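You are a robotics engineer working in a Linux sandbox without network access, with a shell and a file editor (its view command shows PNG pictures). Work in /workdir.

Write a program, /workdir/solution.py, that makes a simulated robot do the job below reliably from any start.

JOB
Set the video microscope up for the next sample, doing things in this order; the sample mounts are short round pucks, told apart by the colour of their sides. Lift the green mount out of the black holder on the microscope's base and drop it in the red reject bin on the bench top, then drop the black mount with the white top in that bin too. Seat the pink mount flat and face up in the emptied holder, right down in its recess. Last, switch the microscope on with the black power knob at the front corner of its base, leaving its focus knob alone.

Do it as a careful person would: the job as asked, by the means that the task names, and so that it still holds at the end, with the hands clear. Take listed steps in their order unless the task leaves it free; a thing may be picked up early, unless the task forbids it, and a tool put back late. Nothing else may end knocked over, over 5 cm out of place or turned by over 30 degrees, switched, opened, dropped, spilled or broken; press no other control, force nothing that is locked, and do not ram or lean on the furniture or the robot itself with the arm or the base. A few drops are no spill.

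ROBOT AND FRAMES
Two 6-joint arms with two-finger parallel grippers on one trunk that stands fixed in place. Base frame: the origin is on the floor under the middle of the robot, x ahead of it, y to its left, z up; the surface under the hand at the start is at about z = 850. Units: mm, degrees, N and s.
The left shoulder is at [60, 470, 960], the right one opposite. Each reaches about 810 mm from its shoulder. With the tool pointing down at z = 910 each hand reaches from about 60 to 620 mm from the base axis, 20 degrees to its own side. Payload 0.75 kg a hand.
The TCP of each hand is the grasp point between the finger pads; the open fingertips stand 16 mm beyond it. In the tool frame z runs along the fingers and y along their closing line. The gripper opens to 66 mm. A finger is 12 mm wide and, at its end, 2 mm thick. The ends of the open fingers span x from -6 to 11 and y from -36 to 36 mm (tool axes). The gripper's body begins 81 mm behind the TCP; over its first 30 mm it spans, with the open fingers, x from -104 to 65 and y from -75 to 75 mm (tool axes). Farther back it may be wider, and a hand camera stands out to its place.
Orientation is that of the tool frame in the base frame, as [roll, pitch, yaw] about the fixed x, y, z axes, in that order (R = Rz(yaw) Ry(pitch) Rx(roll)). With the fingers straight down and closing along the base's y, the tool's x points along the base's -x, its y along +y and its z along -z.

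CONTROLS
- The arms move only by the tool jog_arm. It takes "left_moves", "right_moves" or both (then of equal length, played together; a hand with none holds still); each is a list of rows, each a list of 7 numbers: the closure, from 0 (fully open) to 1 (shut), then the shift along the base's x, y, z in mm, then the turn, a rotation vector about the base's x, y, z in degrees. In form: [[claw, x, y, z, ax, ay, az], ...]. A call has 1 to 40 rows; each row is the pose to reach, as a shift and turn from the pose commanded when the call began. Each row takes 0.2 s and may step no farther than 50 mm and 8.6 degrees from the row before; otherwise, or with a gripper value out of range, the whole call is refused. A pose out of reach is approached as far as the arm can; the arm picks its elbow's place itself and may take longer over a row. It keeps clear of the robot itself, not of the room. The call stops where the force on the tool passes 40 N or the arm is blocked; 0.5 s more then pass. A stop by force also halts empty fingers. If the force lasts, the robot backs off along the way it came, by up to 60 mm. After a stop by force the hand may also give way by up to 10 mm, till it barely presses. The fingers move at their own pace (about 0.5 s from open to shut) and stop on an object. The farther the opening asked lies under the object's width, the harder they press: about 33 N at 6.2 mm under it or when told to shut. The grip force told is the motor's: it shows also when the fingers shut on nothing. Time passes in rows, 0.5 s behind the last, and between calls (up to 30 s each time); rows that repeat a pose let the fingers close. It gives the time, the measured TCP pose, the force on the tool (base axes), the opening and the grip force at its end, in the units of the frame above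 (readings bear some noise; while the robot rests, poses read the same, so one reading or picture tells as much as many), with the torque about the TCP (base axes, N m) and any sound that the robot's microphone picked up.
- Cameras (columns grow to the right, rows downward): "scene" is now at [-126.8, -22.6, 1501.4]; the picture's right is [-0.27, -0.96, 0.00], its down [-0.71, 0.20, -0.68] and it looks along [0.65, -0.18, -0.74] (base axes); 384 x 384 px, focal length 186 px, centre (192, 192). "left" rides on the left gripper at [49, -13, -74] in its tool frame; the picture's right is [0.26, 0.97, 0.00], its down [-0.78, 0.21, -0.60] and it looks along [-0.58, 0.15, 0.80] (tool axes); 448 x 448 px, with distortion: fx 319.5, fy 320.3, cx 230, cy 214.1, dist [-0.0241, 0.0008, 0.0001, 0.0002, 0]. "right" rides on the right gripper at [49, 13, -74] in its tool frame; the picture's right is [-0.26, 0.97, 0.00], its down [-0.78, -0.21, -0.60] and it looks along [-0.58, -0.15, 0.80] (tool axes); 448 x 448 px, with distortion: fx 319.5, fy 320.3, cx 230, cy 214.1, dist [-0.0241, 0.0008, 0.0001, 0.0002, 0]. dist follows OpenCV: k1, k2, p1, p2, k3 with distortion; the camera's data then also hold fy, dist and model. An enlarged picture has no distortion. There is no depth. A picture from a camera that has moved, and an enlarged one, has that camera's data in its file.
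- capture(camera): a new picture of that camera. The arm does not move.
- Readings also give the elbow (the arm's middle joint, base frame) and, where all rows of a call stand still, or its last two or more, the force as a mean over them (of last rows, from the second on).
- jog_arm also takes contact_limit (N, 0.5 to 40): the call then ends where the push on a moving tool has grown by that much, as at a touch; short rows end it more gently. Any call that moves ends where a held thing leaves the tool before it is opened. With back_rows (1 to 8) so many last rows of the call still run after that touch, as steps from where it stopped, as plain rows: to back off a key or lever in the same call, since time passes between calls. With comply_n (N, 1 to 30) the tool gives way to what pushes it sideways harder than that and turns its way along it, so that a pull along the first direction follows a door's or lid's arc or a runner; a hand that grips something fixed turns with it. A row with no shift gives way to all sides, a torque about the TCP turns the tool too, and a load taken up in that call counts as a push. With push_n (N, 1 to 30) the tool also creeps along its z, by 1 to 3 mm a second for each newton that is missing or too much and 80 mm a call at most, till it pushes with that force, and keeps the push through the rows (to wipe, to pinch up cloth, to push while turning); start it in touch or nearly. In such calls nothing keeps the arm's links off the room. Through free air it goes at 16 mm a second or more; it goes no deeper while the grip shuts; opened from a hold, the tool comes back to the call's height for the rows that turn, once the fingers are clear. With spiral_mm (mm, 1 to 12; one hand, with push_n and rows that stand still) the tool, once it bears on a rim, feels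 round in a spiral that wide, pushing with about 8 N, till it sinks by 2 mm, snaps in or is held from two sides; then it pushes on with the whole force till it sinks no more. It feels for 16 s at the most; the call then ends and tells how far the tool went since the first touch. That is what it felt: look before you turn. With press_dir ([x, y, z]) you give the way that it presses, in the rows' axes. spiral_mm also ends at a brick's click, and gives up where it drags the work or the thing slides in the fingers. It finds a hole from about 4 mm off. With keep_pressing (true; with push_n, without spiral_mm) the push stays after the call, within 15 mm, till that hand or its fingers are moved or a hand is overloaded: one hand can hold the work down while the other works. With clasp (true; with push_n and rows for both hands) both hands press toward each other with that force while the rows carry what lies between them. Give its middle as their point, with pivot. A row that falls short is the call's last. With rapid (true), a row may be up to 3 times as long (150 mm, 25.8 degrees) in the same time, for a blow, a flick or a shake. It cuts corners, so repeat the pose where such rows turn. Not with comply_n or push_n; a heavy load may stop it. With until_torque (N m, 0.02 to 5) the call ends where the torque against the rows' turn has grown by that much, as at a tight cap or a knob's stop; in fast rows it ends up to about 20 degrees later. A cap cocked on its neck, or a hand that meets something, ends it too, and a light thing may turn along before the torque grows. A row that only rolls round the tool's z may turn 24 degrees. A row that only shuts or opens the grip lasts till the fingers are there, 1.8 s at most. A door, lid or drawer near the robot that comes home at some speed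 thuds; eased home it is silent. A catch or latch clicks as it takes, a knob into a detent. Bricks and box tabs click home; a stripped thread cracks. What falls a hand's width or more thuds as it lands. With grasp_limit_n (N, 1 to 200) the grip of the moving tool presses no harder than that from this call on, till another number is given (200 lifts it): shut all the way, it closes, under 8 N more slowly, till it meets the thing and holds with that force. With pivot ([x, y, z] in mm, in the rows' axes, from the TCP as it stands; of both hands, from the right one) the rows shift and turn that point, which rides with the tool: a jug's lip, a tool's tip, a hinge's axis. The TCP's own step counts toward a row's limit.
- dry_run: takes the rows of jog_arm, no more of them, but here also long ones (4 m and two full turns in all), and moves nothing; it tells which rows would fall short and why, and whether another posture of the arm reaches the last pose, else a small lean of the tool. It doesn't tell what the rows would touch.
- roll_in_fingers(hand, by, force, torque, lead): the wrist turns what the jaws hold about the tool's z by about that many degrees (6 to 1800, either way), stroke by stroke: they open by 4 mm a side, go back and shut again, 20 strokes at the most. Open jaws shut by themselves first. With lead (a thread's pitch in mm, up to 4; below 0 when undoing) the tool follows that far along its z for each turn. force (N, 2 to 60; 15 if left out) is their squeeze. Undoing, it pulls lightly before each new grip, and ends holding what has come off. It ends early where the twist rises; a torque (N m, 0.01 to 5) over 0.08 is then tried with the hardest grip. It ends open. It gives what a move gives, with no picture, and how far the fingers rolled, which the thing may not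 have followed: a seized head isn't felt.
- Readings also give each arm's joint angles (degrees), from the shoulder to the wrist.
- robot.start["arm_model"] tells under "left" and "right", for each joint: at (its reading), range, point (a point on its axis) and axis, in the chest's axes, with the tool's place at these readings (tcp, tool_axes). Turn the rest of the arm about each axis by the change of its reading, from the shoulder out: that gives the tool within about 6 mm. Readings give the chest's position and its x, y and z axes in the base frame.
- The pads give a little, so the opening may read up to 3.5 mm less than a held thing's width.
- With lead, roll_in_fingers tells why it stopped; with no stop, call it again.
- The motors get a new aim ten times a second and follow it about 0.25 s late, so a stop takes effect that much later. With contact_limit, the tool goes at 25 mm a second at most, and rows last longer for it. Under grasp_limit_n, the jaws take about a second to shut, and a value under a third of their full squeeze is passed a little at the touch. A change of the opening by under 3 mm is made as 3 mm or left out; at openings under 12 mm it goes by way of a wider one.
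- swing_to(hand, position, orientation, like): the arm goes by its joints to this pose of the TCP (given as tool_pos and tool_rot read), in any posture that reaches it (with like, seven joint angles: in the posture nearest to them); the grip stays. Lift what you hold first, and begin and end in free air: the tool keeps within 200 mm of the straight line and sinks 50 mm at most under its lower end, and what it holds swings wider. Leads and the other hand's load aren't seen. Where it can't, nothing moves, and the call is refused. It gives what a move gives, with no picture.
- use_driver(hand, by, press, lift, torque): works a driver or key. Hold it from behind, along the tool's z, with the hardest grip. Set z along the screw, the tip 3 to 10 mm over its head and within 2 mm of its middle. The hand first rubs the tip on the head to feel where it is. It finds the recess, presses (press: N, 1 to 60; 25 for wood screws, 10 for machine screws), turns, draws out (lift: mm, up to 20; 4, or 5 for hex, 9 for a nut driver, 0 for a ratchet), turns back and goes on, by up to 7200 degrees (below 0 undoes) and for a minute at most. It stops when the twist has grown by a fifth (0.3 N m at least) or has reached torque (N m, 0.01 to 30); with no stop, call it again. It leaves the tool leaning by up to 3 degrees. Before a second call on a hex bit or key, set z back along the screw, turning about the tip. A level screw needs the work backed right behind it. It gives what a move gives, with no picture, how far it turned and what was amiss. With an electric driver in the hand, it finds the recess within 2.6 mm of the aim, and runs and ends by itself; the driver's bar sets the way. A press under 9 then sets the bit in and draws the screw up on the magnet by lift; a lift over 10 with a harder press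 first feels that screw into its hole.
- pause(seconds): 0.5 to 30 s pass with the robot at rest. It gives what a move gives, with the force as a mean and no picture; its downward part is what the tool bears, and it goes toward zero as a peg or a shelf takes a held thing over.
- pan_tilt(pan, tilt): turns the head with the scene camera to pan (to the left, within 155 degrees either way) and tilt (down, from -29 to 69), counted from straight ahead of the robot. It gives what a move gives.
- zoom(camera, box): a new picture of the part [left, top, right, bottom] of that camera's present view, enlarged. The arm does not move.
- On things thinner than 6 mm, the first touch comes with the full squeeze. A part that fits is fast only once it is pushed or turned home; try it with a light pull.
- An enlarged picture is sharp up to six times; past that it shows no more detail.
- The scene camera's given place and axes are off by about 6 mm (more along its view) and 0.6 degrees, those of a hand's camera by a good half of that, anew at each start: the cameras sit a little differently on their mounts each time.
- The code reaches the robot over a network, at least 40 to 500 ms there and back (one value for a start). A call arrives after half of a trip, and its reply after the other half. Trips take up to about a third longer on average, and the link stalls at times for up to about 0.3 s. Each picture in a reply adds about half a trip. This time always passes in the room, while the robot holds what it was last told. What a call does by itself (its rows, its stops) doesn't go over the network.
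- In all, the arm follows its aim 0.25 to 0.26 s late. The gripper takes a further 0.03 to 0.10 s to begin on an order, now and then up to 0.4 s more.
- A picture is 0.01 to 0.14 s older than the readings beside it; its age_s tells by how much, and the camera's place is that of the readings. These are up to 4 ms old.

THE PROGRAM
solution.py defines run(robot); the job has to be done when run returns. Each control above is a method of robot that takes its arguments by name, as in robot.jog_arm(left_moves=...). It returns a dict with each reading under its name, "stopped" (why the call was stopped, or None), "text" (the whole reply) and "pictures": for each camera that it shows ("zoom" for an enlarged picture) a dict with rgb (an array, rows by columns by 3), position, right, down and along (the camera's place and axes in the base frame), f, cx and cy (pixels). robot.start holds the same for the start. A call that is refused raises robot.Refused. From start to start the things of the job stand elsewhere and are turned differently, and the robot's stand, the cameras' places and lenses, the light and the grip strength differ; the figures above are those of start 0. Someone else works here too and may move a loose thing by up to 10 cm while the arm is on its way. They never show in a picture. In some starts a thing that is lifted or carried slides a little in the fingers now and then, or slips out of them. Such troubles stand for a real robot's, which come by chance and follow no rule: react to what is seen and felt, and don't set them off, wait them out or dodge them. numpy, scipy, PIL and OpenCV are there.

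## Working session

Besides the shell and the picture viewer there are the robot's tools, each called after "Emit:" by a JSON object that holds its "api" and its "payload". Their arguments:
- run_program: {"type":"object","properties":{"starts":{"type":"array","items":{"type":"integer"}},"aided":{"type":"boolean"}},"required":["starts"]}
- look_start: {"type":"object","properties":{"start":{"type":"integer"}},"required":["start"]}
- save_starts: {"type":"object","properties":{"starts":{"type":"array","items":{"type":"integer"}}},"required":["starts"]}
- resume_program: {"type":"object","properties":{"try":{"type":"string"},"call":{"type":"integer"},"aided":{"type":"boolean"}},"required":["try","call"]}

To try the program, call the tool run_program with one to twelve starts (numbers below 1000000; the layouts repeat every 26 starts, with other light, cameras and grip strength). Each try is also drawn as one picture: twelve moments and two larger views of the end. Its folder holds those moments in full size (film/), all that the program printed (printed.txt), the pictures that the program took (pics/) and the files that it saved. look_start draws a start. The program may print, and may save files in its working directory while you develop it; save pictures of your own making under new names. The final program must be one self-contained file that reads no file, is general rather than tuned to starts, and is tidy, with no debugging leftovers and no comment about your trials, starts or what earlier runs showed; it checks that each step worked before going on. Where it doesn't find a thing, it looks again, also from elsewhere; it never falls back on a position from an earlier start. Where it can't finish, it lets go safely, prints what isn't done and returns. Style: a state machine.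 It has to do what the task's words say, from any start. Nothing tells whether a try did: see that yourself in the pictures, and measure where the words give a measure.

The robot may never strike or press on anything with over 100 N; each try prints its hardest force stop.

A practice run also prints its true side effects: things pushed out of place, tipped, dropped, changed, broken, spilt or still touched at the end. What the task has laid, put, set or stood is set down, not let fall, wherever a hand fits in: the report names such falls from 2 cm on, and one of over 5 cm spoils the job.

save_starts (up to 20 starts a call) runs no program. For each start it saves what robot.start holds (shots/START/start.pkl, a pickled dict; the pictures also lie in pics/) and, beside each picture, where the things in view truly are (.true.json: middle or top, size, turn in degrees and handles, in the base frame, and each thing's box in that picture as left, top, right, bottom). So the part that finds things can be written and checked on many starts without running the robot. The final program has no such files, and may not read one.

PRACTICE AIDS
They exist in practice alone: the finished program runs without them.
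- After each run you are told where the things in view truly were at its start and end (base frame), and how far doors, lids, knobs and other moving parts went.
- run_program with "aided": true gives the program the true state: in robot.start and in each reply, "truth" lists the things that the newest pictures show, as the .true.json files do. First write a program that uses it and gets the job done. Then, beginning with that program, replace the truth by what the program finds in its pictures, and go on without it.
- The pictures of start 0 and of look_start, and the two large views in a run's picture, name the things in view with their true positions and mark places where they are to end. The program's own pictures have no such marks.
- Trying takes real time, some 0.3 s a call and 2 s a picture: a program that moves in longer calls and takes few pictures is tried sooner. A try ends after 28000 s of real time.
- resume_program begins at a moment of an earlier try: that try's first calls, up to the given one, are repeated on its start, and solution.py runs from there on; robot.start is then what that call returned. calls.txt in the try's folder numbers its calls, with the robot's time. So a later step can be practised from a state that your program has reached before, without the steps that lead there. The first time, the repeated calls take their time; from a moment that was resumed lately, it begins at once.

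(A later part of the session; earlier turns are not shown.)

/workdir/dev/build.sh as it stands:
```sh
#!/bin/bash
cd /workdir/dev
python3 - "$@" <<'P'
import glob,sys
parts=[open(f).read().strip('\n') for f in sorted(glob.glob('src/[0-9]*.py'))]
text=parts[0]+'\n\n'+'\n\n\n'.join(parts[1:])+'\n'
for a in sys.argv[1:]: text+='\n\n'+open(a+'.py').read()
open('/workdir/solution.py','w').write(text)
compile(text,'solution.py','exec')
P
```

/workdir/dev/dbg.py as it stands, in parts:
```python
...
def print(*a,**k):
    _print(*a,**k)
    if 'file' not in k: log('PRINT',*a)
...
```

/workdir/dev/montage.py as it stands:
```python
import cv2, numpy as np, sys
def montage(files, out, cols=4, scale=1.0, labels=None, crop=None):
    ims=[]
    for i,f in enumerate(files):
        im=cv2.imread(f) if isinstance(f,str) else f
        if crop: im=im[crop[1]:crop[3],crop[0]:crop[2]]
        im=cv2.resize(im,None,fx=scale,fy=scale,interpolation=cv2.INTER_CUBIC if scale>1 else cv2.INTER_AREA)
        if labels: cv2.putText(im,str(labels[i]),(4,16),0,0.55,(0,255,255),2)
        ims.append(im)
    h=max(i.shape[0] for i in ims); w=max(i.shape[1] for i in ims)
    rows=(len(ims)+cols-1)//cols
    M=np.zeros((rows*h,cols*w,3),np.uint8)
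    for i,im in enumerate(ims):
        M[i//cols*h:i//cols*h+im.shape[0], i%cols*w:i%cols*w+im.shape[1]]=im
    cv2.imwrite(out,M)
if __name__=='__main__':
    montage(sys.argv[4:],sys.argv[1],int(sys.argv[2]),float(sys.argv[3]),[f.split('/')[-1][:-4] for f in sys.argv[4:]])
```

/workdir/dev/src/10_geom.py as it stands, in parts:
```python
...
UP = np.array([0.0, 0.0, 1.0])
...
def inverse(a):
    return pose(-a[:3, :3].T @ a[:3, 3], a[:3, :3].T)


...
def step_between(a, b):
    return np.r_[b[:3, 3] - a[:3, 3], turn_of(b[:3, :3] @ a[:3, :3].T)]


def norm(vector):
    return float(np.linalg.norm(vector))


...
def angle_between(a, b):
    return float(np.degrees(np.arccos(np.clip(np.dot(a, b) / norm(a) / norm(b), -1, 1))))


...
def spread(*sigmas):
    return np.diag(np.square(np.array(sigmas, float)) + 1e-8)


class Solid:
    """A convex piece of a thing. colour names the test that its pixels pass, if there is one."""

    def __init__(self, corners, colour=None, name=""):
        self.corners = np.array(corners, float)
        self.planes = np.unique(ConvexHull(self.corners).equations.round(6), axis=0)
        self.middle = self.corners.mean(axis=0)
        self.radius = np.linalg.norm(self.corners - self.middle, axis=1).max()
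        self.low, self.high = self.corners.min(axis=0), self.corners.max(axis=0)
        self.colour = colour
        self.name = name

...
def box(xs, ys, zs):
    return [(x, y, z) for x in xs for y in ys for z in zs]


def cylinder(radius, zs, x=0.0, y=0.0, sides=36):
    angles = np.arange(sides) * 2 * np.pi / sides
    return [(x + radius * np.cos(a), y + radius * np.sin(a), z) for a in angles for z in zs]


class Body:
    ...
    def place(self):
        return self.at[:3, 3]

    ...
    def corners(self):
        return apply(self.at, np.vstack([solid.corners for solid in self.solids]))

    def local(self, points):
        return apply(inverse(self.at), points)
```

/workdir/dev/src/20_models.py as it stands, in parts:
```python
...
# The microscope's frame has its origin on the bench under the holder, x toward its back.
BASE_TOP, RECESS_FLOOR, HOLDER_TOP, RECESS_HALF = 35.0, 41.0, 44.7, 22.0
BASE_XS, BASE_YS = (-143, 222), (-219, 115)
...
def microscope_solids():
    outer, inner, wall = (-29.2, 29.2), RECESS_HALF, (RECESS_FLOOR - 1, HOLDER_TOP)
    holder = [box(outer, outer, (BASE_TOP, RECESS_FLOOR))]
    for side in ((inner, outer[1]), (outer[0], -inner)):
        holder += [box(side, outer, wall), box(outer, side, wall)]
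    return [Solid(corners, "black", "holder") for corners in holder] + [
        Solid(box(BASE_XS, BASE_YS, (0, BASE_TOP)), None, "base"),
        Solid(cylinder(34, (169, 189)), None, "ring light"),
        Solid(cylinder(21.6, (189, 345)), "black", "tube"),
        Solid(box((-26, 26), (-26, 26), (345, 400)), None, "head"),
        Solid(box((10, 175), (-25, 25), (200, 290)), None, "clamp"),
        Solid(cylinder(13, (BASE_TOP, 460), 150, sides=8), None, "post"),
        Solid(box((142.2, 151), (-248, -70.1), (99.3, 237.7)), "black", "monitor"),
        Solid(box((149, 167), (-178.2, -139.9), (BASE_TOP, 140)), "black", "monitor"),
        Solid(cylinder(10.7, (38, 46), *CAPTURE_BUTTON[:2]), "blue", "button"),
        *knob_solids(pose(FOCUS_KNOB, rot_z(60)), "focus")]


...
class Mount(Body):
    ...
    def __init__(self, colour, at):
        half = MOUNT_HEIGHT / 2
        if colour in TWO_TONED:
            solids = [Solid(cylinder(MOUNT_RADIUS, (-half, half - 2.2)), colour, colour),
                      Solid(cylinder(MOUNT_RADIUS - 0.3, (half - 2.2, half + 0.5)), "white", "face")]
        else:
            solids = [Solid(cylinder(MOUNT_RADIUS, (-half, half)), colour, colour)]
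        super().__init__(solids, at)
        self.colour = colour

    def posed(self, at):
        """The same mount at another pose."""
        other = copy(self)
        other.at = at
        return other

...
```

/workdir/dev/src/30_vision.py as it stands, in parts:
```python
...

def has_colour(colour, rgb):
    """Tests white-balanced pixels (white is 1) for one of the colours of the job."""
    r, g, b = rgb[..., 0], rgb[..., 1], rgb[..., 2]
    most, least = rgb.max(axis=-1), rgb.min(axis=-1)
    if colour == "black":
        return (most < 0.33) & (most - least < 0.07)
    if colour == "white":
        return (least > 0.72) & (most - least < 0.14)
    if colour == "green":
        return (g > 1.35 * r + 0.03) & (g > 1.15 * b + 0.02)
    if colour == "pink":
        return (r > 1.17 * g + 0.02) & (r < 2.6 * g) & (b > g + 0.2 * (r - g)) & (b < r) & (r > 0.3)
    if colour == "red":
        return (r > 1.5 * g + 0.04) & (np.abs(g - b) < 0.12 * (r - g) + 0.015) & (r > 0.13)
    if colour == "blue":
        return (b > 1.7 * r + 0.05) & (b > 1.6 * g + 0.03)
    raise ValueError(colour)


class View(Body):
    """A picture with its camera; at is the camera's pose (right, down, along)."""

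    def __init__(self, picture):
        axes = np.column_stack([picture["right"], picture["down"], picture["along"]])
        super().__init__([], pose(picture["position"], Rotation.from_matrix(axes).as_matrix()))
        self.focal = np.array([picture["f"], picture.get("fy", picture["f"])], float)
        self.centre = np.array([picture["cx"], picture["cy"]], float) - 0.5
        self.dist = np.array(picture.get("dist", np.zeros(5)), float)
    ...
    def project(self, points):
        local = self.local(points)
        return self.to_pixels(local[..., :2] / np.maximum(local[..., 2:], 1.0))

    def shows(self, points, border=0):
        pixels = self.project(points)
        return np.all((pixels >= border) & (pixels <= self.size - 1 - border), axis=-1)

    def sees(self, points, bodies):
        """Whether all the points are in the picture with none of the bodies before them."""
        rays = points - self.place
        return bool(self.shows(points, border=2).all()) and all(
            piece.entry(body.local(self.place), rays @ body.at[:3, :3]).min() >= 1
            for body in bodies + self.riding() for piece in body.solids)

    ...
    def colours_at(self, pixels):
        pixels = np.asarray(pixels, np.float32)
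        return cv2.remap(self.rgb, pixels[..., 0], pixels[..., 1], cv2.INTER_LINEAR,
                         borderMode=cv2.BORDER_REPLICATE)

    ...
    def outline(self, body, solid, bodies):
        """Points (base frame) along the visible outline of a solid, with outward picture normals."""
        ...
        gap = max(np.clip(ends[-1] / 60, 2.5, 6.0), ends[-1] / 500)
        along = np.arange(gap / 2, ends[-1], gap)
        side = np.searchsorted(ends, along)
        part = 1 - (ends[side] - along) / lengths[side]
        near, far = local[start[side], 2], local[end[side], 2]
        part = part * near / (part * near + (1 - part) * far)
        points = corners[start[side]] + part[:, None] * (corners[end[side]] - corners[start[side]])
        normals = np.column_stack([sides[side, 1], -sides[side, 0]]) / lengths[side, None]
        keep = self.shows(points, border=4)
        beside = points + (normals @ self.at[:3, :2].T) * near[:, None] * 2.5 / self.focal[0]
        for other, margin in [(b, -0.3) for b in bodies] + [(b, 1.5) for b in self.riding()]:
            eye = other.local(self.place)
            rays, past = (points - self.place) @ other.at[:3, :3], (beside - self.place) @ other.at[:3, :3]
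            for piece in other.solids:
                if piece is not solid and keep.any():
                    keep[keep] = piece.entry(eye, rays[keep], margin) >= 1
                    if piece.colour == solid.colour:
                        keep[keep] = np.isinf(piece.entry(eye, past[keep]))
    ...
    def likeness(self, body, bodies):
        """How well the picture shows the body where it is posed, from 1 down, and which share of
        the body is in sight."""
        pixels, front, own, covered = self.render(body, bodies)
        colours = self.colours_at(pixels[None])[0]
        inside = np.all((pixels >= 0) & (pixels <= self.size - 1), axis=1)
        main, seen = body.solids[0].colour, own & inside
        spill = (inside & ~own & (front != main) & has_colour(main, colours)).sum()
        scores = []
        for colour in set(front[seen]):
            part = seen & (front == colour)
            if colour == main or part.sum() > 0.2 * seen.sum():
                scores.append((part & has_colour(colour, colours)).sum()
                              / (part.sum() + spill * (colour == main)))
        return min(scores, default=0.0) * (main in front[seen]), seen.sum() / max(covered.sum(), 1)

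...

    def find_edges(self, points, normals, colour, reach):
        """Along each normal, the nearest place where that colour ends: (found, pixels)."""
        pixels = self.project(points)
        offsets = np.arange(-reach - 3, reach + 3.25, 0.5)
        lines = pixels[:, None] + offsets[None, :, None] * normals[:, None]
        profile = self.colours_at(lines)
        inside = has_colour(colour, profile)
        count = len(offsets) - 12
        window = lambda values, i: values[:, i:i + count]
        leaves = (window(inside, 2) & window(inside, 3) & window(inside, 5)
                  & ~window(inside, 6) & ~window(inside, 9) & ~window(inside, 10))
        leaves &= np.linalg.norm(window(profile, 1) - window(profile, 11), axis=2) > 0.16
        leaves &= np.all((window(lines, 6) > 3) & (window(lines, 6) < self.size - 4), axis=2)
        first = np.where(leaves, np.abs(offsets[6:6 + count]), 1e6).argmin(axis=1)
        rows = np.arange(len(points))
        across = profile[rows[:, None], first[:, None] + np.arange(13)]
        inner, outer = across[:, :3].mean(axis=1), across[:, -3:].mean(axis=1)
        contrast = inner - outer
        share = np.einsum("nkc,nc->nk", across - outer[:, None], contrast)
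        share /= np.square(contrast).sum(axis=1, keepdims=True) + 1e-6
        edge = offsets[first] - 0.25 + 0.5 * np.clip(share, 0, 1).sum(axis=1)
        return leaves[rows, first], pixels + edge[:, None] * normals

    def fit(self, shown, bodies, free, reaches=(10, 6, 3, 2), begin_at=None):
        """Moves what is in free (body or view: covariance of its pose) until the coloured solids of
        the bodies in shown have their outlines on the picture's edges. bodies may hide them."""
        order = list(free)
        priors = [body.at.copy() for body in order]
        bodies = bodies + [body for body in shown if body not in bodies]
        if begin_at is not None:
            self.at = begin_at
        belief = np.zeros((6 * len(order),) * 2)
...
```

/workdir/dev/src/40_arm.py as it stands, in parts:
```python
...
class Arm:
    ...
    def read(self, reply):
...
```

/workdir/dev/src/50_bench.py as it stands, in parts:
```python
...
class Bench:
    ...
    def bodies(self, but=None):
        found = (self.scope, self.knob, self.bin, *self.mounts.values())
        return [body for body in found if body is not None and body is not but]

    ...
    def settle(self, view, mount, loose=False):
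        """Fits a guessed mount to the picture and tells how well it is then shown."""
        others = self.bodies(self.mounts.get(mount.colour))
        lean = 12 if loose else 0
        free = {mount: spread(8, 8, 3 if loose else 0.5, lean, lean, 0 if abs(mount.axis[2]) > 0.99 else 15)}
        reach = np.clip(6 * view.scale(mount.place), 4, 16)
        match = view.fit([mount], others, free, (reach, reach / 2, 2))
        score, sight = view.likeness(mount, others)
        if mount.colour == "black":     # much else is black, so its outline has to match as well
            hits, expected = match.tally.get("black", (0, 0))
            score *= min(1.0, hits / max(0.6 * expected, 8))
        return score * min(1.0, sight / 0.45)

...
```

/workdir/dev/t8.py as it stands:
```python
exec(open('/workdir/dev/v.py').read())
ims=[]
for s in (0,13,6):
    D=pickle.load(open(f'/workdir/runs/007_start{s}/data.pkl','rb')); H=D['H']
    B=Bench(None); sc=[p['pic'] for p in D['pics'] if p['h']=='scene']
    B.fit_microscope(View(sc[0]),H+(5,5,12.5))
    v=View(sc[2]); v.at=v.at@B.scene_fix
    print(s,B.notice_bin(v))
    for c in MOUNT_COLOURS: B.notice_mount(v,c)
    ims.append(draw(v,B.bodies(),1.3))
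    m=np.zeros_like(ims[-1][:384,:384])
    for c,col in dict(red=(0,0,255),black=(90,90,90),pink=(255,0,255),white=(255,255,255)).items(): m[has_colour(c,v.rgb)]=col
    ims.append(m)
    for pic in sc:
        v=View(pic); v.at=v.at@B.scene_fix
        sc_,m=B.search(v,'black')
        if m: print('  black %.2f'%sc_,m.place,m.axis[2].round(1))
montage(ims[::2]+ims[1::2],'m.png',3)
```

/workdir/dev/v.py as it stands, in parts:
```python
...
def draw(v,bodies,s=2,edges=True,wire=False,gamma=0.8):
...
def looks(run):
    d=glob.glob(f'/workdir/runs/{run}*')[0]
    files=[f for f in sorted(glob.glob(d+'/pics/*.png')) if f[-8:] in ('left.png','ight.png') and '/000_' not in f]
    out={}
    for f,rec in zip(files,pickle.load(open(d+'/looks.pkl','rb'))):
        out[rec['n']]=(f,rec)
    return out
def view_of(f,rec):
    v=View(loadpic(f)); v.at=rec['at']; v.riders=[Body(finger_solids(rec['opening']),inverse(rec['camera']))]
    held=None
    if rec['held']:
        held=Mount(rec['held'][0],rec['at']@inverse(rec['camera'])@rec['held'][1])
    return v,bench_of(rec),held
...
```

View /workdir/dev/m.png

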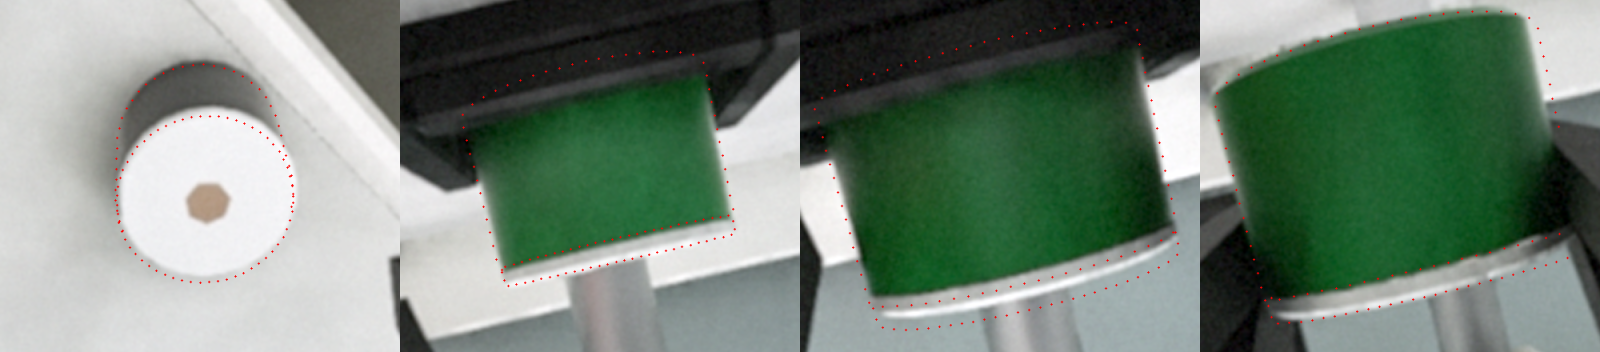

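```bash
cd /workdir/dev; cp -r src src_old1; python3 - <<'E'
p='src/30_vision.py'; s=open(p).read()
a=s.index('def has_colour('); b=s.index('class View(')
s=s[:a]+'''def has_colour(colour, rgb, loosely=False):
    """Tests white-balanced pixels (the bench is about 1) for a colour; loosely allows for gloss and shade."""
    r, g, b = rgb[..., 0], rgb[..., 1], rgb[..., 2]
    most, least = np.maximum(np.maximum(r, g), b), np.minimum(np.minimum(r, g), b)
    if colour == "black":
        return (most < (0.56 if loosely else 0.33)) & (most - least < 0.07 + 0.02 * loosely)
    if colour == "white":
        return (least > (0.5 if loosely else 0.72)) & (most - least < 0.14)
    if colour == "green":
        return (g > 1.15 * r + 0.015) & (g > 1.06 * b + 0.01) if loosely else (g > 1.35 * r + 0.03) & (g > 1.15 * b + 0.02)
    if colour == "pink":
        return (r > (1.1 if loosely else 1.17) * g + 0.02) & (b > g + 0.2 * (r - g)) & (b < r) & (r > 0.3)
    if colour == "red":
        return (r > (1.25 if loosely else 1.5) * g + 0.04) & (np.abs(g - b) < 0.12 * (r - g) + 0.015) & (r > 0.13)
    if colour == "blue":
        return (b > (1.3 if loosely else 1.7) * r + 0.05) & (b > (1.3 if loosely else 1.6) * g + 0.03)
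    if colour == "tan":
        return (r > 1.12 * g) & (g > 1.06 * b) & (b > 0.3)
    raise ValueError(colour)


'''+s[b:]
a=s.index('    def find_edges('); b=s.index('    def fit(')
s=s[:a]+'''    def find_edges(self, points, normals, colour, reach):
        """Along each normal, the nearest step out of that colour: (found, pixels)."""
        pixels = self.project(points)
        offsets = np.arange(-reach - 4, reach + 4.25, 0.5)
        lines = pixels[:, None] + offsets[None, :, None] * normals[:, None]
        aside = normals[:, None, ::-1] * (1, -1)
        profile = sum(self.colours_at(lines + side * aside) for side in (-1, 0, 1)) / 3
        count = len(offsets) - 16
        at = lambda values, offset: values[:, 8 + offset:8 + offset + count]
        inner, outer = (sum(at(profile, side * k) for k in (5, 6, 7)) / 3 for side in (-1, 1))
        contrast = np.linalg.norm(outer - inner, axis=2)
        before, slope, after = (np.linalg.norm(at(profile, k + 2) - at(profile, k - 2), axis=2) for k in (-1, 0, 1))
        steps = (slope >= before) & (slope > after) & (slope > 0.4 * contrast) & (contrast > 0.2)
        steps &= has_colour(colour, inner, loosely=True)
        if colour == "white":
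            steps &= outer.sum(axis=2) < inner.sum(axis=2)
        elif colour == "black":
            steps &= (outer.sum(axis=2) > 1.5 * inner.sum(axis=2)) & ~has_colour(colour, outer)
        else:
            steps &= ~has_colour(colour, outer)
        steps &= np.all((at(lines, 0) > 3) & (at(lines, 0) < self.size - 4), axis=2)
        chosen = np.arange(len(points)), np.where(steps, np.abs(offsets[8:8 + count]), 1e6).argmin(axis=1)
        rise = (outer - inner)[chosen]
        risen = sum(np.clip(np.sum((at(profile, k) - inner)[chosen] * rise, axis=1)
                            / (np.square(rise).sum(axis=1) + 1e-6), 0, 1) for k in range(-5, 6))
        return steps[chosen], pixels + (offsets[8 + chosen[1]] + 2.75 - 0.5 * risen)[:, None] * normals

'''+s[b:]
s=s.replace('''        keep = self.shows(points, border=4)
''','''        on_side = np.abs(solid.corners[end[side], 2] - solid.corners[start[side], 2]) > 1
        points -= (normals @ self.at[:3, :2].T) * solid.gloss * on_side[:, None]
        keep = self.shows(points, border=4)
''')
s=s.replace('(part & has_colour(colour, colours)).sum()','(part & has_colour(colour, colours, loosely=True)).sum()')
open(p,'w').write(s)
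p='src/10_geom.py'; s=open(p).read()
s=s.replace('''    """A convex piece of a thing. colour names the test that its pixels pass, if there is one."""

    def __init__(self, corners, colour=None, name=""):''','''    """A convex piece of a thing. colour names the test that its pixels pass, if there is one; gloss
    is how far its round side seems to end short, as it mirrors what is behind it."""

    def __init__(self, corners, colour=None, name="", gloss=0.0):''').replace('''        self.colour = colour
        self.name = name
''','''        self.colour, self.name, self.gloss = colour, name, gloss
''')
open(p,'w').write(s)
p='src/20_models.py'; s=open(p).read()
s=s.replace('half - 2.2)), colour, colour)','half - 2.2)), colour, colour, 0.55)').replace('(-half, half)), colour, colour)','(-half, half)), colour, colour, 0.55)')
open(p,'w').write(s)
p='src/50_bench.py'; s=open(p).read()
s=s.replace('''            hits, expected = match.tally.get("black", (0, 0))
            score *= min(1.0, hits / max(0.6 * expected, 8))''','''            score *= min(1.0, match.share / 0.55)''')
open(p,'w').write(s)
E
cat > t13.py <<'E'
# replay hand looks of a run with the present code; compares with truth
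exec(open('/workdir/dev/v.py').read())
for run in sys.argv[1].split(','):
  L=looks(run)
  for n,(f,rec) in L.items():
    if sys.argv[2:] and str(n) not in sys.argv[2:]: continue
    v,B,held=view_of(f,rec); a0=v.at
    if held: v.riders.append(held.posed(inverse(v.at)@held.at))
    ma=v.fit([B.scope,B.knob],B.bodies(),{v:spread(1.5,1.5,1.5,.4,.4,.4)},(12,8,5,3,2))
    out='%d share %.2f/%d'%(n,ma.share,ma.expected)+' '+str(step_between(a0,v.at))
    if ma.share<.6: v.at=a0
    T=rec['truth'] or []; H=[t['top'] for t in T if t['name']=='video microscope stage']
    for c,m in list(B.mounts.items())+[(held.colour+'*',held)]*bool(held) if held else list(B.mounts.items()):
        if c[-1]=='*':
            v.riders.pop(); fr=np.kron(np.eye(2),(v.at@inverse(rec['camera']))[:3,:3]); v.fit([m],[],{m:fr@spread(6,.7,6,2,14,2)@fr.T},(16,10,6,3,2)); sc=v.likeness(m,[])[0]
        elif v.sees(m.place[None],[]) and norm(m.place-v.place)<330: sc=B.settle(v,m)
        else: continue
        out+=' | %s %.2f %s %.1f'%(c,sc,B.scope.local(m.place),angle_between(m.axis,UP))
    print(out)
E
python3 t13.py 010_start0; sed -i 's/B=Bench(None)/B=Bench(None,[])/; s/B.search(v,/B.search([v],/; s/MOUNT_COLOURS/("green","black","pink","blue")/' t8.py; python3 t8.py
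```

```text
14 share 0.88/217 [ 0.   0.1 -0.2 -0.  -0.  -0. ] | blue 0.89 [-210.2  170.1   12.4] 0.0
17 share 0.92/258 [ 0.   0.1 -0.4 -0.  -0.1 -0. ] | green 0.90 [-0.8 -0.  53.5] 0.0
20 share 0.78/280 [-0.2  0.  -0.5 -0.  -0.1  0. ] | green 0.94 [-1.1  0.4 53.5] 0.0
25 share 0.82/221 [ 0.  -0.1  0.   0.   0.  -0. ]
28 share 0.95/261 [-0.   0.1  0.  -0.   0.  -0. ]
31 share 0.87/258 [-0.  -0.  -0.4  0.  -0.  -0. ]
38 share 0.76/244 [ 0.7  0.3  0.1 -0.   0.  -0.1] | green 0.97 [ 0.6  0.1 53.1] 0.0
41 share 0.69/179 [ 0.1  0.1  0.1 -0.   0.1 -0. ] | green 0.93 [ 0.7  0.1 54. ] 0.0
44 share 0.64/198 [ 0.  -0.   0.1  0.   0.1 -0. ] | green 0.96 [ 4.3 -0.8 53.1] 0.0
51 share 0.89/217 [-0.   0.  -0.5  0.  -0.1 -0. ] | green* 0.96 [-80.5 -14.  106.4] 1.4
54 share 0.00/0 [0. 0. 0. 0. 0. 0.] | green* 0.96 [-181.8 -326.3  158.8] 63.7
61 share 0.98/48 [-0.2 -0.2  0.1  0.1  0.  -0. ]
68 share 0.96/50 [-0.3 -0.2  0.1  0.  -0.  -0. ] | black 0.85 [-280.1  -42.1   12.3] 0.0
81 share 0.92/49 [-0.2 -0.1  0.   0.  -0.  -0. ] | black 0.86 [-280.3  -42.3   12.3] 0.0
94 share 0.94/50 [-0.1 -0.1 -0.   0.  -0.  -0. ] | black 0.85 [-280.4  -42.5   12.2] 0.0
0 True
  black 0.04 [581.4 -22.2 907.2] 1.0
  black 0.13 [ 416.6 -149.7  869. ] -0.0
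  black 0.05 [ 415.2 -207.1  869. ] -0.0
  black 0.16 [ 224.2 -556.7  869. ] 0.0
  black 0.32 [395.1 232.2 869. ] -0.0
13 True
  black 0.13 [ 419.7 -158.6  869. ] -0.0
  black 0.31 [ 419.4 -159.8  869. ] -0.0
  black 0.94 [339.7 -97.8 862.5] 1.0
  black 0.20 [434.  307.  862.5] 1.0
6 True
  black 0.05 [561.4 167.2 907.2] -1.0
  black 0.60 [399.   76.6 862.6] 1.0
  black 0.15 [430.5 453.3 862.5] 1.0
```

```bash
cd /workdir/dev; cat > t14.py <<'E'
exec(open('/workdir/dev/v.py').read())
L=looks('010_start0'); ims=[]
for n in (41,44):
    v,B,held=view_of(*L[n]); v.fit([B.scope,B.knob],B.bodies(),{v:spread(1.5,1.5,1.5,.4,.4,.4)},(12,8,5,3,2))
    ims.append(draw(v,B.bodies(),4,gamma=.5)[:640,150:1550])
montage(ims,'m.png',1,1)
E
python3 t14.py; ./build.sh dbg
```

```text
(no output)
```

View /workdir/dev/m.png

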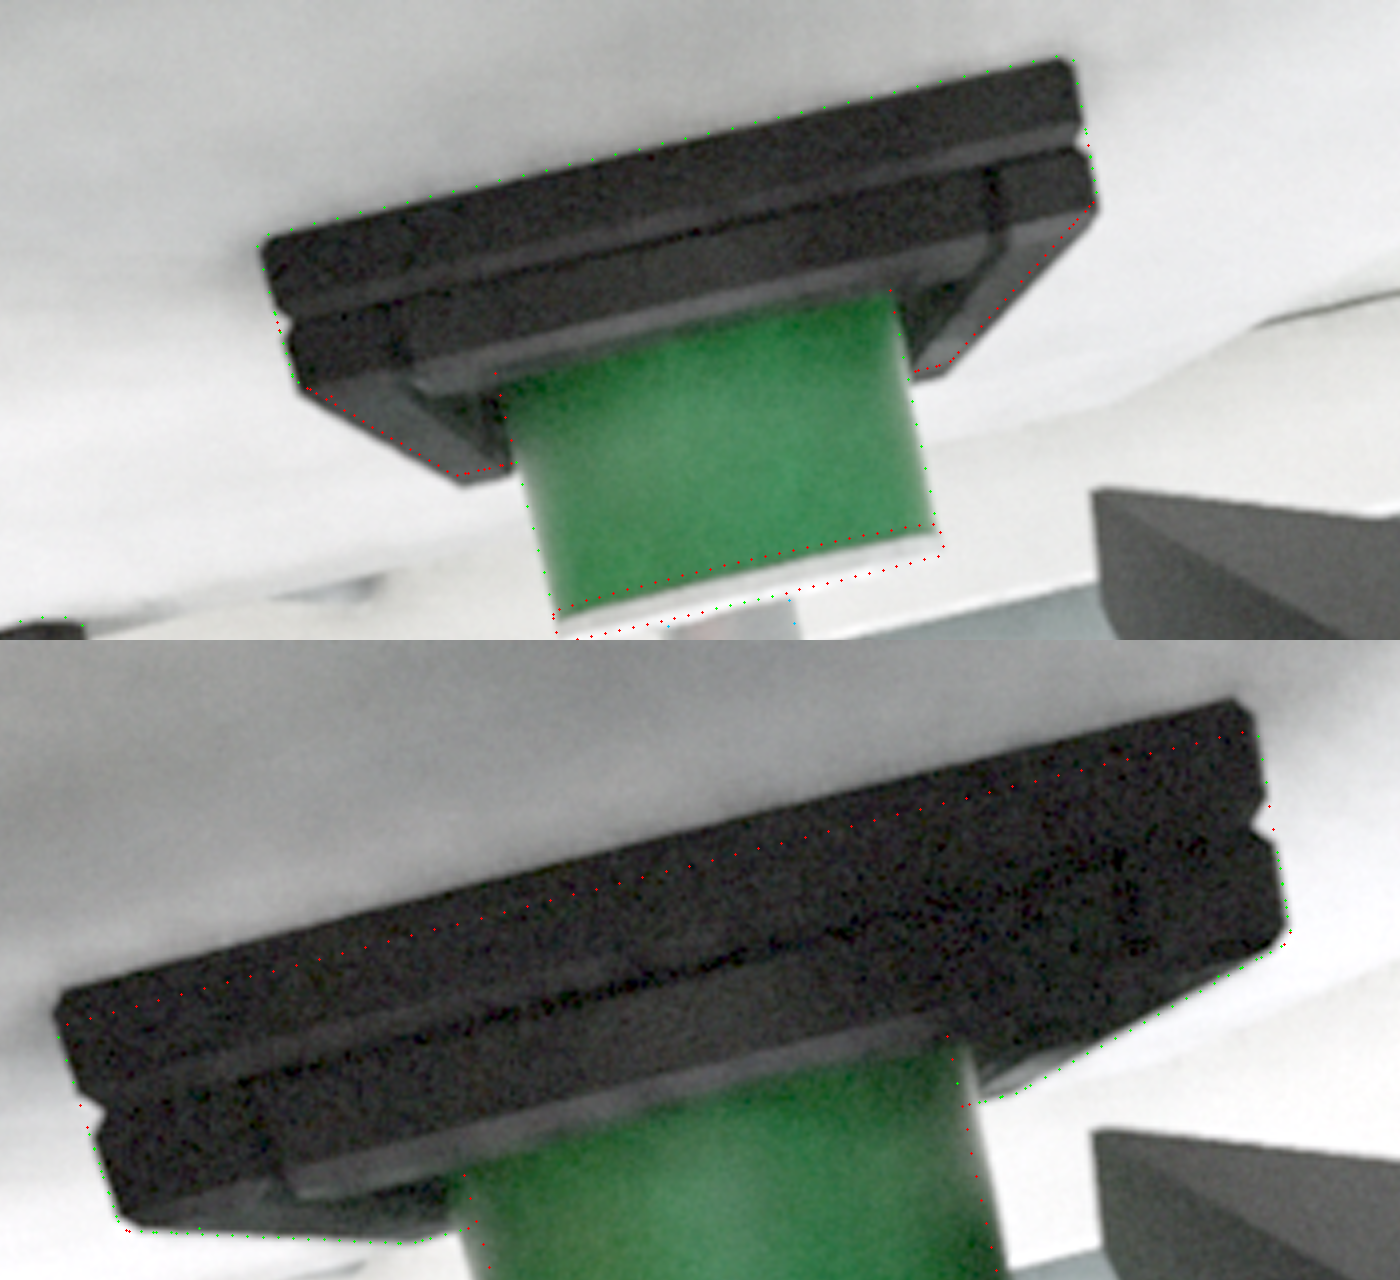

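```bash
cd /workdir/dev; python3 - <<'E'
p='src/10_geom.py'; s=open(p).read()
s=s.replace('''def cylinder(''','''def chamfered(xs, ys, zs, cut):
    inner = [(low + cut, high - cut) for low, high in (xs, ys, zs)]
    return box(xs, *inner[1:]) + box(inner[0], ys, inner[2]) + box(*inner[:2], zs)


def cylinder(''')
open(p,'w').write(s)
p='src/20_models.py'; s=open(p).read()
a=s.index('    outer, inner, wall ='); b=s.index('    return [Solid(corners, "black", "holder")')
s=s[:a]+'''    outer, inner, wall = (-HOLDER_HALF, HOLDER_HALF), RECESS_HALF, (RECESS_FLOOR, HOLDER_TOP)
    holder = [chamfered(outer, outer, (BASE_TOP, RECESS_FLOOR), HOLDER_CUT)]
    for side in ((inner, outer[1]), (outer[0], -inner)):
        holder += [chamfered(side, outer, wall, HOLDER_CUT), chamfered(outer, side, wall, HOLDER_CUT)]
'''+s[b:]
s=s.replace('BASE_TOP, RECESS_FLOOR, HOLDER_TOP, RECESS_HALF = 35.0, 41.0, 44.7, 22.0','BASE_TOP, RECESS_FLOOR, HOLDER_TOP = 35.0, 41.0, 46.0\nRECESS_HALF, HOLDER_HALF, HOLDER_CUT = 22.0, 29.0, 1.0')
open(p,'w').write(s)
E
cat > t15.py <<'E'
exec(open('/workdir/dev/v.py').read())
items=[(r,n) for r,ns in (('010_start0',(17,28,31,38,41,44)),('009_start0',(41,44))) for n in ns]
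V=[view_of(*looks(r)[n]) for r,n in items]; A=[v.at for v,_,_ in V]
for HOLDER_HALF,HOLDER_TOP,HOLDER_CUT in [(29,46,1),(29,46.5,1),(29,47,1),(29,46,1.4),(29,47,1.4),(29.4,46.5,1.2),(30,46,1),(30,46.5,1),(30,47,1),(30,47,1.4),(30,46,.6)]:
    out=[];rms=[]
    for (v,B,_),a in zip(V,A):
        v.at=a; B.scope.solids=microscope_solids()
        ma=v.fit([B.scope,B.knob],B.bodies(),{v:spread(1.5,1.5,1.5,.4,.4,.4)},(12,8,5,3,2)); e=[]
        for so in B.scope.solids:
            if so.colour:
                p,n=v.outline(B.scope,so,B.bodies())
                if len(p): f,px=v.find_edges(p,n,so.colour,3); e+=list(np.where(f,np.minimum(np.abs(((px-v.project(p))*n).sum(1)),2),2))
        out.append('%.2f'%(ma.tally['holder'][0]/ma.tally['holder'][1])); rms.append(np.mean(e))
    print(HOLDER_HALF,HOLDER_TOP,HOLDER_CUT,out,'%.3f'%np.mean(rms),B.scope.local(V[5][0].place))
E
python3 t15.py
```

```text
29 46 1 ['0.52', '0.59', '0.60', '1.00', '0.98', '0.91', '0.98', '0.90'] 0.652 [-92.1  -1.   54.8]
29 46.5 1 ['0.49', '0.68', '0.81', '1.00', '1.00', '0.98', '0.99', '0.97'] 0.500 [-92.2  -1.2  54.4]
29 47 1 ['0.61', '0.71', '0.96', '0.98', '0.92', '0.97', '0.92', '0.97'] 0.588 [-92.4  -1.3  53.9]
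29 46 1.4 ['0.43', '0.44', '0.45', '0.99', '0.90', '0.78', '0.90', '0.75'] 0.710 [-89.9  -0.8  53.8]
29 47 1.4 ['0.47', '0.48', '0.48', '0.97', '0.97', '0.90', '0.98', '0.93'] 0.616 [-92.   -1.3  53.9]
29.4 46.5 1.2 ['0.83', '0.78', '0.97', '0.99', '0.99', '0.97', '0.99', '0.97'] 0.518 [-92.7  -1.1  54.5]
30 46 1 ['0.99', '0.98', '0.99', '1.00', '0.89', '0.73', '0.88', '0.74'] 0.590 [-95.3  -1.6  55.7]
30 46.5 1 ['0.97', '0.94', '0.96', '1.00', '0.99', '0.95', '0.99', '0.94'] 0.495 [-95.3  -1.6  55.3]
30 47 1 ['0.97', '0.82', '0.67', '0.99', '0.99', '0.95', '1.00', '0.93'] 0.432 [-95.5  -1.7  55.1]
30 47 1.4 ['0.96', '0.94', '0.96', '1.00', '1.00', '0.96', '1.00', '0.95'] 0.461 [-94.9  -1.6  55.1]
30 46 0.6 ['0.96', '0.97', '0.96', '1.00', '0.97', '0.76', '0.97', '0.78'] 0.574 [-95.6  -1.6  55.8]
```

```bash
cd /workdir/dev; sed -i 's/= 35.0, 41.0, 46.0/= 35.0, 41.0, 46.9/; s/= 22.0, 29.0, 1.0/= 22.0, 30.0, 1.15/' src/20_models.py; python3 t13.py 010_start0 17 20 38 41 44 51; ./build.sh dbg
```

```text
17 share 0.87/259 [ 0.7 -0.4  0.8  0.1  0.  -0. ] | green 0.89 [ 0.4 -0.7 53.5] 0.0
20 share 0.79/278 [ 0.7  0.2  1.8  0.1  0.1 -0.1] | green 0.92 [ 1.7 -0.3 53.5] 0.0
38 share 0.86/250 [-1.3 -0.6  3.2  0.1  0.4  0.2] | green 0.95 [ 5.2  0.  53.7] 0.0
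41 share 1.00/182 [-1.7 -0.5  1.   0.1  0.2  0.2] | green 0.96 [-0.8  0.  54.7] 0.0
44 share 0.91/204 [-1.2 -0.2  2.3  0.1  0.1  0.1] | green 0.95 [-1.6 -0.  54.4] 0.0
51 share 0.90/213 [-0.5 -0.7  3.  -0.   0.2  0.1] | green* 0.95 [-83.3 -14.4 111. ] 7.8
```

Emit:
{"api": "run_program", "payload": {"starts": [0,6], "aided": true}}

```text
start 0: the program ran to its end; ended at 238 s after 147 calls; force stops 0; side effects: puck is still touched; picture: runs/011_start0/film.png
truly, at the start (base frame, mm): rough mount middle [590.0, -20.0, 904.0], turned 0.0 degrees; micrograph bench reject bin top [409.0, -351.0, 853.0], turned 175.0 degrees; rough mount middle [310.0, -61.0, 863.0], turned 145.0 degrees; polished mount middle [361.0, -188.0, 863.0], turned -54.0 degrees; video microscope stage top [590.0, -20.0, 891.0], turned -90.0 degrees; video microscope power switch middle [490.0, 50.0, 896.0], turned to 0.0 degrees (shut 0.0, open 90.0); polisher speed dial middle [455.0, 305.0, 951.0], turned to 0.0 degrees (shut 0.0, open 120.0); reject bin middle [410.0, -341.0, 900.0], turned 175.0 degrees; video microscope capture button middle [490.0, -190.0, 892.0], slid to -0.0 (shut 0.0, open 5.0); polisher wheel middle [620.0, 430.0, 949.0], turned to 0.0 degrees (shut 0.0, open 360.0); video microscope focus dial middle [590.0, -140.0, 896.0], turned to 0.0 degrees (shut 0.0, open 120.0); housing dryer heat dial middle [470.0, -515.0, 951.0], turned to 0.0 degrees (shut 0.0, open 120.0); polished mount middle [380.0, 150.0, 863.0], turned 0.0 degrees
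truly, at the end (base frame, mm): rough mount middle [432.0, -336.0, 866.0], turned -151.0 degrees; rough mount middle [395.0, -352.0, 866.0], turned 116.0 degrees; polished mount middle [475.0, -39.0, 986.0], turned 10.0 degrees; video microscope stage top [590.0, -20.0, 891.0], turned -90.0 degrees; video microscope power switch middle [490.0, 50.0, 896.0], turned to 0.0 degrees (shut 0.0, open 90.0); video microscope capture button middle [490.0, -190.0, 892.0], slid to -0.0 (shut 0.0, open 5.0); video microscope focus dial middle [590.0, -140.0, 896.0], turned to 0.0 degrees (shut 0.0, open 120.0); polished mount middle [380.0, 150.0, 863.0], turned 0.0 degrees; reject bin middle [410.0, -341.0, 900.0], turned 175.0 degrees; polisher speed dial middle [455.0, 305.0, 951.0], turned to 0.0 degrees (shut 0.0, open 120.0); polisher wheel middle [620.0, 430.0, 949.0], turned to 0.0 degrees (shut 0.0, open 360.0)
truly, parts that move: video microscope power switch turns from 0 (shut) to 90 (open) degrees: 0 at the start, 0 to 0 on the way, 0 at the end; polisher speed dial turns from 0 (shut) to 120 (open) degrees: 0 at the start, 0 to 0 on the way, 0 at the end; video microscope capture button slides from 0 (shut) to 5 (open) mm: -0 at the start, -0 to -0 on the way, -0 at the end; polisher wheel turns from 0 (shut) to 360 (open) degrees: 0 at the start, 0 to 0 on the way, 0 at the end; video microscope focus dial turns from 0 (shut) to 120 (open) degrees: 0 at the start, 0 to 0 on the way, 0 at the end; housing dryer heat dial turns from 0 (shut) to 120 (open) degrees: 0 at the start, 0 to 0 on the way, 0 at the end; housing dryer lid turns from 0 (shut) to 85 (open) degrees: -0 at the start, -0 to -0 on the way, -0 at the end; micrograph bench left drawer slides from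 0 (shut) to 340 (open) mm: 0 at the start, 0 to 0 on the way, 0 at the end
PICK: the black mount is no longer there
Traceback (most recent call last):
  File "solution.py", line 1864, in run
    try: job.run()
         ~~~~~~~^^
  File "solution.py", line 1512, in run
    state = getattr(self, state.name.lower())()
  File "solution.py", line 1822, in g
    r=f(self,*a,**k); after(self,r,pre,*a,**k); return r
  File "solution.py", line 1715, in set_down
    for spot in [self.route.spot] * planned + self.free_spots(arm.held):
                 ^^^^^^^^^^^^^^^
AttributeError: 'Option' object has no attribute 'spot'

start 6: the program ran to its end; ended at 433 s after 248 calls; force stops 0; side effects: none; picture: runs/011_start6/film.png
truly, at the start (base frame, mm): rough mount middle [590.0, 180.0, 904.0], turned 0.0 degrees; micrograph bench reject bin top [470.0, -180.0, 853.0], turned 90.0 degrees; rough mount middle [403.0, 80.0, 863.0], turned 93.0 degrees; polished mount middle [383.0, -42.0, 863.0], turned -176.0 degrees; video microscope stage top [590.0, 180.0, 891.0], turned -90.0 degrees; video microscope power switch middle [490.0, 250.0, 896.0], turned to 0.0 degrees (shut 0.0, open 90.0); polished mount middle [380.0, 350.0, 863.0], turned 0.0 degrees; video microscope capture button middle [490.0, 10.0, 892.0], slid to -0.0 (shut 0.0, open 5.0); reject bin middle [480.0, -180.0, 900.0], turned 90.0 degrees; housing dryer heat dial middle [470.0, -315.0, 951.0], turned to 0.0 degrees (shut 0.0, open 120.0); polisher speed dial middle [455.0, 505.0, 951.0], turned to 0.0 degrees (shut 0.0, open 120.0); video microscope focus dial middle [590.0, 60.0, 896.0], turned to 0.0 degrees (shut 0.0, open 120.0)
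truly, at the end (base frame, mm): rough mount middle [495.0, -141.0, 866.0], turned -156.0 degrees; micrograph bench reject bin top [470.0, -179.0, 853.0], turned 90.0 degrees; rough mount middle [500.0, -204.0, 866.0], turned -158.0 degrees; polished mount middle [383.0, -42.0, 863.0], turned -176.0 degrees; video microscope stage top [590.0, 180.0, 891.0], turned -90.0 degrees; video microscope power switch middle [490.0, 250.0, 896.0], turned to 0.0 degrees (shut 0.0, open 90.0); polisher speed dial middle [455.0, 505.0, 951.0], turned to 0.0 degrees (shut 0.0, open 120.0); housing dryer lid middle [590.0, -450.0, 991.0], turned to -0.0 degrees (shut 0.0, open 85.0); housing dryer heat dial middle [470.0, -315.0, 951.0], turned to 0.0 degrees (shut 0.0, open 120.0); polished mount middle [380.0, 350.0, 863.0], turned 0.0 degrees; polisher wheel middle [620.0, 630.0, 949.0], turned to 0.0 degrees (shut 0.0, open 360.0)
truly, parts that move: video microscope power switch turns from 0 (shut) to 90 (open) degrees: 0 at the start, 0 to 0 on the way, 0 at the end; video microscope capture button slides from 0 (shut) to 5 (open) mm: -0 at the start, -0 to -0 on the way, -0 at the end; housing dryer heat dial turns from 0 (shut) to 120 (open) degrees: 0 at the start, 0 to 0 on the way, 0 at the end; polisher speed dial turns from 0 (shut) to 120 (open) degrees: 0 at the start, 0 to 0 on the way, 0 at the end; video microscope focus dial turns from 0 (shut) to 120 (open) degrees: 0 at the start, 0 to 0 on the way, 0 at the end; polisher wheel turns from 0 (shut) to 360 (open) degrees: 0 at the start, 0 to 0 on the way, 0 at the end; housing dryer lid turns from 0 (shut) to 85 (open) degrees: -0 at the start, -0 to -0 on the way, -0 at the end; micrograph bench left drawer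 slides from 0 (shut) to 340 (open) mm: 0 at the start, 0 to 0 on the way, 0 at the end
CHECK_BIN: the black mount is not to be seen in the bin
CHECK_BIN: the black mount is not to be seen in the bin
CHECK_BIN: the black mount is not to be seen in the bin
Not done: the black mount is not in the reject bin; the pink mount is not seated in the holder; the microscope is not switched on.
```

```bash
cd /workdir; awk '/== LOOK.*step 1/{p=1} p' runs/011_start0/log.txt | grep -v ' mv \|open\|bin#\|scan' | cut -c1-170 | head -42; tail -1 runs/011_start0/log.txt;  tail -1 runs/011_start6/log.txt; grep 'inbin' runs/011_start6/log.txt | head -6
```

```text
  103 == LOOK call 61 step 1 real 238
  106    mount#64 black black [308.4 -61.8 862.4] z1.000
  106 == PLAN call 64 step 1 real 246
  106 == PICK call 64 step 1 real 248
  106    route right bin c5.3 az59 t15 58.0 [308.9 -61.1 872.4]
  116   look#68 r anch True corr [-0.1  1.3  1.1  0.2 -0.4  0.2] 
  116    mount#68 blue blue [376.2 146.3 862.3] z1.000
  116    mount#68 black black [306.7 -63.5 862.3] z1.000
  121   look#72 r anch True corr [-0.  -0.  -0.5 -0.1  0.  -0. ] 
  121    mount#72 black None
  121 PRINT PICK: the black mount is no longer there
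  121 == RECOVER call 72 step 1 real 281
  128 == LOOK call 76 step 1 real 295
  133 == PLAN call 81 step 1 real 310
  133 == PICK call 81 step 1 real 311
  133    route right bin c5.3 az48 t15 58.0 [ 367.1 -129.8  872.4]
  144   look#85 r anch True corr [ 0.5  0.1 -0.2 -0.  -0.2  0. ] 
  144    mount#85 pink pink [ 357.9 -190.2  862.5] z1.000
  144    mount#85 black black [ 366.1 -131.9  862.4] z1.000
  149   look#89 r anch True corr [-0.3 -0.6 -1.1  0.  -0.1  0. ] 
  149    mount#89 black black [ 365.8 -131.8  862.1] z1.000
  152   look#92 r anch True corr [-0.   0.1 -0.7  0.   0.   0.1] 
  152    mount#92 black black [ 366.4 -131.5  861.7] z1.000
  159 == CARRY call 96 step 1 real 363
  160   look#98 r anch True corr [ 0.5  0.4  0.3  0.1 -0.1  0. ] held 0.87 [ 1.9 -0.   9.1] tilt 1.6 at [-222.2 -113.3   46.7]
  160 == DROP call 98 step 1 real 367
  167   look#102 r anch False corr [ 0.2 -0.4  0.3  0.   0.  -0.2] held 0.65 [ 3.  -0.2  9.7] tilt 13.4 at [-182.5 -327.6  155.8]
  175 == CHECK_BIN call 105 step 1 real 404
  178   look#108 r anch True corr [-0.9 -0.4 -0.8  0.   0.4 -0.1] 
  182   look#111 r anch False corr [ 0.5  0.1  0.5 -0.  -0.2 -0.1] 
  186   look#114 r anch True corr [ 0.6 -0.4 -0.1  0.1  0.   0.1] 
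  191   look#117 r anch False corr [-0.1  0.2  0.3 -0.1 -0.1 -0.1] 
  191 == LOOK call 117 step 2 real 439
  196    mount#120 pink pink [ 357.9 -188.1  862.4] z1.000
  196 == PLAN call 120 step 2 real 450
  196 == PICK call 120 step 2 real 450
  196    route right holder c12.6 az-47 t60 58.0 [ 355.1 -185.2  874.1]
  205   look#124 r anch False corr [-0.   0.3  0.1  0.  -0.1  0.1] 
  205    mount#124 pink pink [ 356.7 -189.1  862.5] z1.000
  209   look#127 r anch False corr [ 0.1 -0.1 -0.2 -0.  -0.   0.1] 
  209    mount#127 pink pink [ 357.2 -188.7  862.6] z1.000
  214   look#131 r anch False corr [ 0.2  0.8  0.5  0.2 -0.1  0. ] 
  238 end calls 147 real 546 [[0.18, 1.0, 0.25, 0.28, 0.28, 0.27], [0.22, 1.06, 0.4, 0.2, 0.22, 0.16]]
  433 end calls 248 real 1015 [[0.09, 1.54, 0.62, 0.11, 0.13, 0.22], [0.15, 0.99, 0.55, 0.13, 0.11, 0.17]]
  195    inbin#118 green True
  248    inbin#152 black False
  253    inbin#155 black False
  257    inbin#158 black False
  261    inbin#161 black False
  331    inbin#194 black False
```

```bash
cd /workdir; awk '/look#131/{p=1} p' runs/011_start0/log.txt | cut -c1-170 | head -24; awk '/== PICK/{p=1} p' runs/011_start6/log.txt | grep '==\|route\|held' | cut -c1-150| head -20; cd dev; python3 -c "
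exec(open('v.py').read()); ims=[]
for r,ns in (('011_start0',[108,111,117,131]),('011_start6',[152,155,158,161])):
  L=looks(r)
  for n in ns:
    v,B,h=view_of(*L[n]); ims.append(draw(v,B.bodies(),.9))
montage(ims,'m.png',4)"
```

```text
  214   look#131 r anch False corr [ 0.2  0.8  0.5  0.2 -0.1  0. ] 
  214    mount#131 pink pink [ 364.9 -208.8  862.9] z1.000
  216   mv r 23mm -> [ 361.4 -205.8  876.7] az-59 t60 err [-1.5 -0.4  2. ] dq [0.13, -0.13, -0.03, 0.1, 0.58, -0.48] F [5, 8, -6] w57.4
  217   mv r 2mm -> [ 362.  -204.9  874.7] az-59 t60 err [-0.8  0.5  0.1] dq [0.1, -0.12, 0.07, 0.14, -0.09, 0.16] F [1, 3, 5] w57.4
  218   look#135 r anch False corr [-0.  -0.3 -0.3 -0.   0.   0. ] 
  218    mount#135 pink pink [ 358.7 -193.6  862.6] z1.000
  220   mv r 16mm -> [ 355.9 -190.9  873. ] az-53 t60 err [-0.4 -0.5 -1.2] dq [-0.06, 0.28, -0.2, 0.25, 0.25, 0.26] F [4, 11, -7] w57.4
  222   look#138 r anch False corr [-0.1  0.1  0.1  0.  -0.1  0.1] 
  222    mount#138 pink pink [ 359.6 -195.1  862.5] z1.000
  224   open r 0 -> 35.4
  225   mv r 13mm -> [ 356.1 -190.   886.9] az-52 t60 err [-0.5  0.1 -0.9] dq [0.07, -0.0, 0.16, 0.03, -0.21, 0.15] F [1, 0, -10] w35.4
  228   mv r 90mm -> [ 309.3 -128.4  933.1] az-52 t60 err [ 0.3 -0.1  0.4] dq [0.08, -0.11, 0.26, -0.33, -0.17, -0.18] F [-3, -17, 0] w35.4
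  228 == CARRY call 141 step 2 real 519
  229   look#143 r anch False corr [-0.1  0.2 -0.  -0.  -0.   0. ] held 0.77 [7.8 0.2 7.6] tilt 0.8 at [-275.7 -109.7   72.5]
  229 == SEAT call 143 step 2 real 524
  234   mv r 224mm -> [510.9 -37.9 972.6] az10 t59 err [ 2.3 -1.5 -1.2] dq [-0.25, 0.27, -0.35, 0.33, 0.2, 0.17] F [-11, -13, 1] w35.4
  235   look#146 r anch True corr [ 0.7  0.5  2.2  0.2  0.5 -0.2] held 0.73 [ 7.8  0.2 13.3] tilt 6.1 at [-68.5 -14.4 111.2]
  238   mv r 49mm -> [469.5 -41.  999. ] az10 t59 err [ 0.   3.7 -1.7] dq [0.15, 0.58, -0.59, -0.02, -0.14, -0.33] F [11, 16, -2] w35.4
  238 == SET_DOWN call 147 step 2 real 546
  238 Traceback (most recent call last):
  File "solution.py", line 1864, in run
    try: job.run()
         ~~~~~~~^^
  File "solution.py", line 1512, in run
   55 == PICK call 35 step 0 real 131
   55    route left bench c18.4 az-77 t60 58.0 [585.5 177.4 915.2]
   93 == CARRY call 59 step 0 real 213
   94   look#61 l anch True corr [-0.1 -0.2  0.1  0.3  0.1 -0.3] held 0.94 [ 8.2 -0.1  7.5] tilt 3.9 at [-10.5  79.3 116.5]
   94 == SET_DOWN call 61 step 0 real 217
  112   look#68 l anch True corr [ 0.1 -0.5 -1.2 -0.6 -0.1  0.3] held 0.90 [ 8.  -0.5  8.4] tilt 0.7 at [-320.4 -175.1   73.6]
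  116   look#71 l anch True corr [ 0.3 -0.3  0.1  0.1  0.   0.1] held 0.90 [ 8.4 -1.3  7.2] tilt 1.2 at [-278.7 -169.8   46.5]
  120   look#74 l anch True corr [-0.1 -0.3 -0.7  0.  -0.2  0. ] held 0.87 [ 8.5 -1.   7.3] tilt 0.6 at [-250.1 -158.1   21.4]
  123   look#77 l anch True corr [ 0.1 -0.3 -0.3 -0.1 -0.   0.1] held 0.87 [ 8.9 -0.9  6.3] tilt 1.0 at [-250.3 -162.    12.5]
  129 == PLAN call 81 step 0 real 316
  129 == PICK call 81 step 0 real 317
  129    route right bin c6.1 az60 t15 58.0 [338.   17.6 872.1]
  158 == CARRY call 97 step 0 real 380
  159   look#99 r anch True corr [-0.1  0.2 -0.1  0.1  0.1  0.1] held 0.83 [ 5.1 -0.1 10.4] tilt 0.9 at [-246.8 -163.7   46.9]
  159 == DROP call 99 step 0 real 384
  167   look#103 r anch True corr [-0.6  1.1  0.7  0.9  0.1  0.1] held 0.75 [ 5.2 -0.1 10.3] tilt 6.2 at [-118.6 -357.6  161.1]
  174   look#106 r anch True corr [ 0.1  1.7  0.  -0.2  0.6 -0.2] held 0.86 [ 5.3  0.  10. ] tilt 4.3 at [-121.4 -324.4  155.6]
  181   look#110 r anch True corr [-0.1 -1.5 -0.3  0.3 -0.6  0.2] held 0.78 [ 5.2  0.  10.3] tilt 5.4 at [-119.8 -359.9  153.6]
  190 == CHECK_BIN call 115 step 0 real 471
  195 == LOOK call 118 step 1 real 481
```

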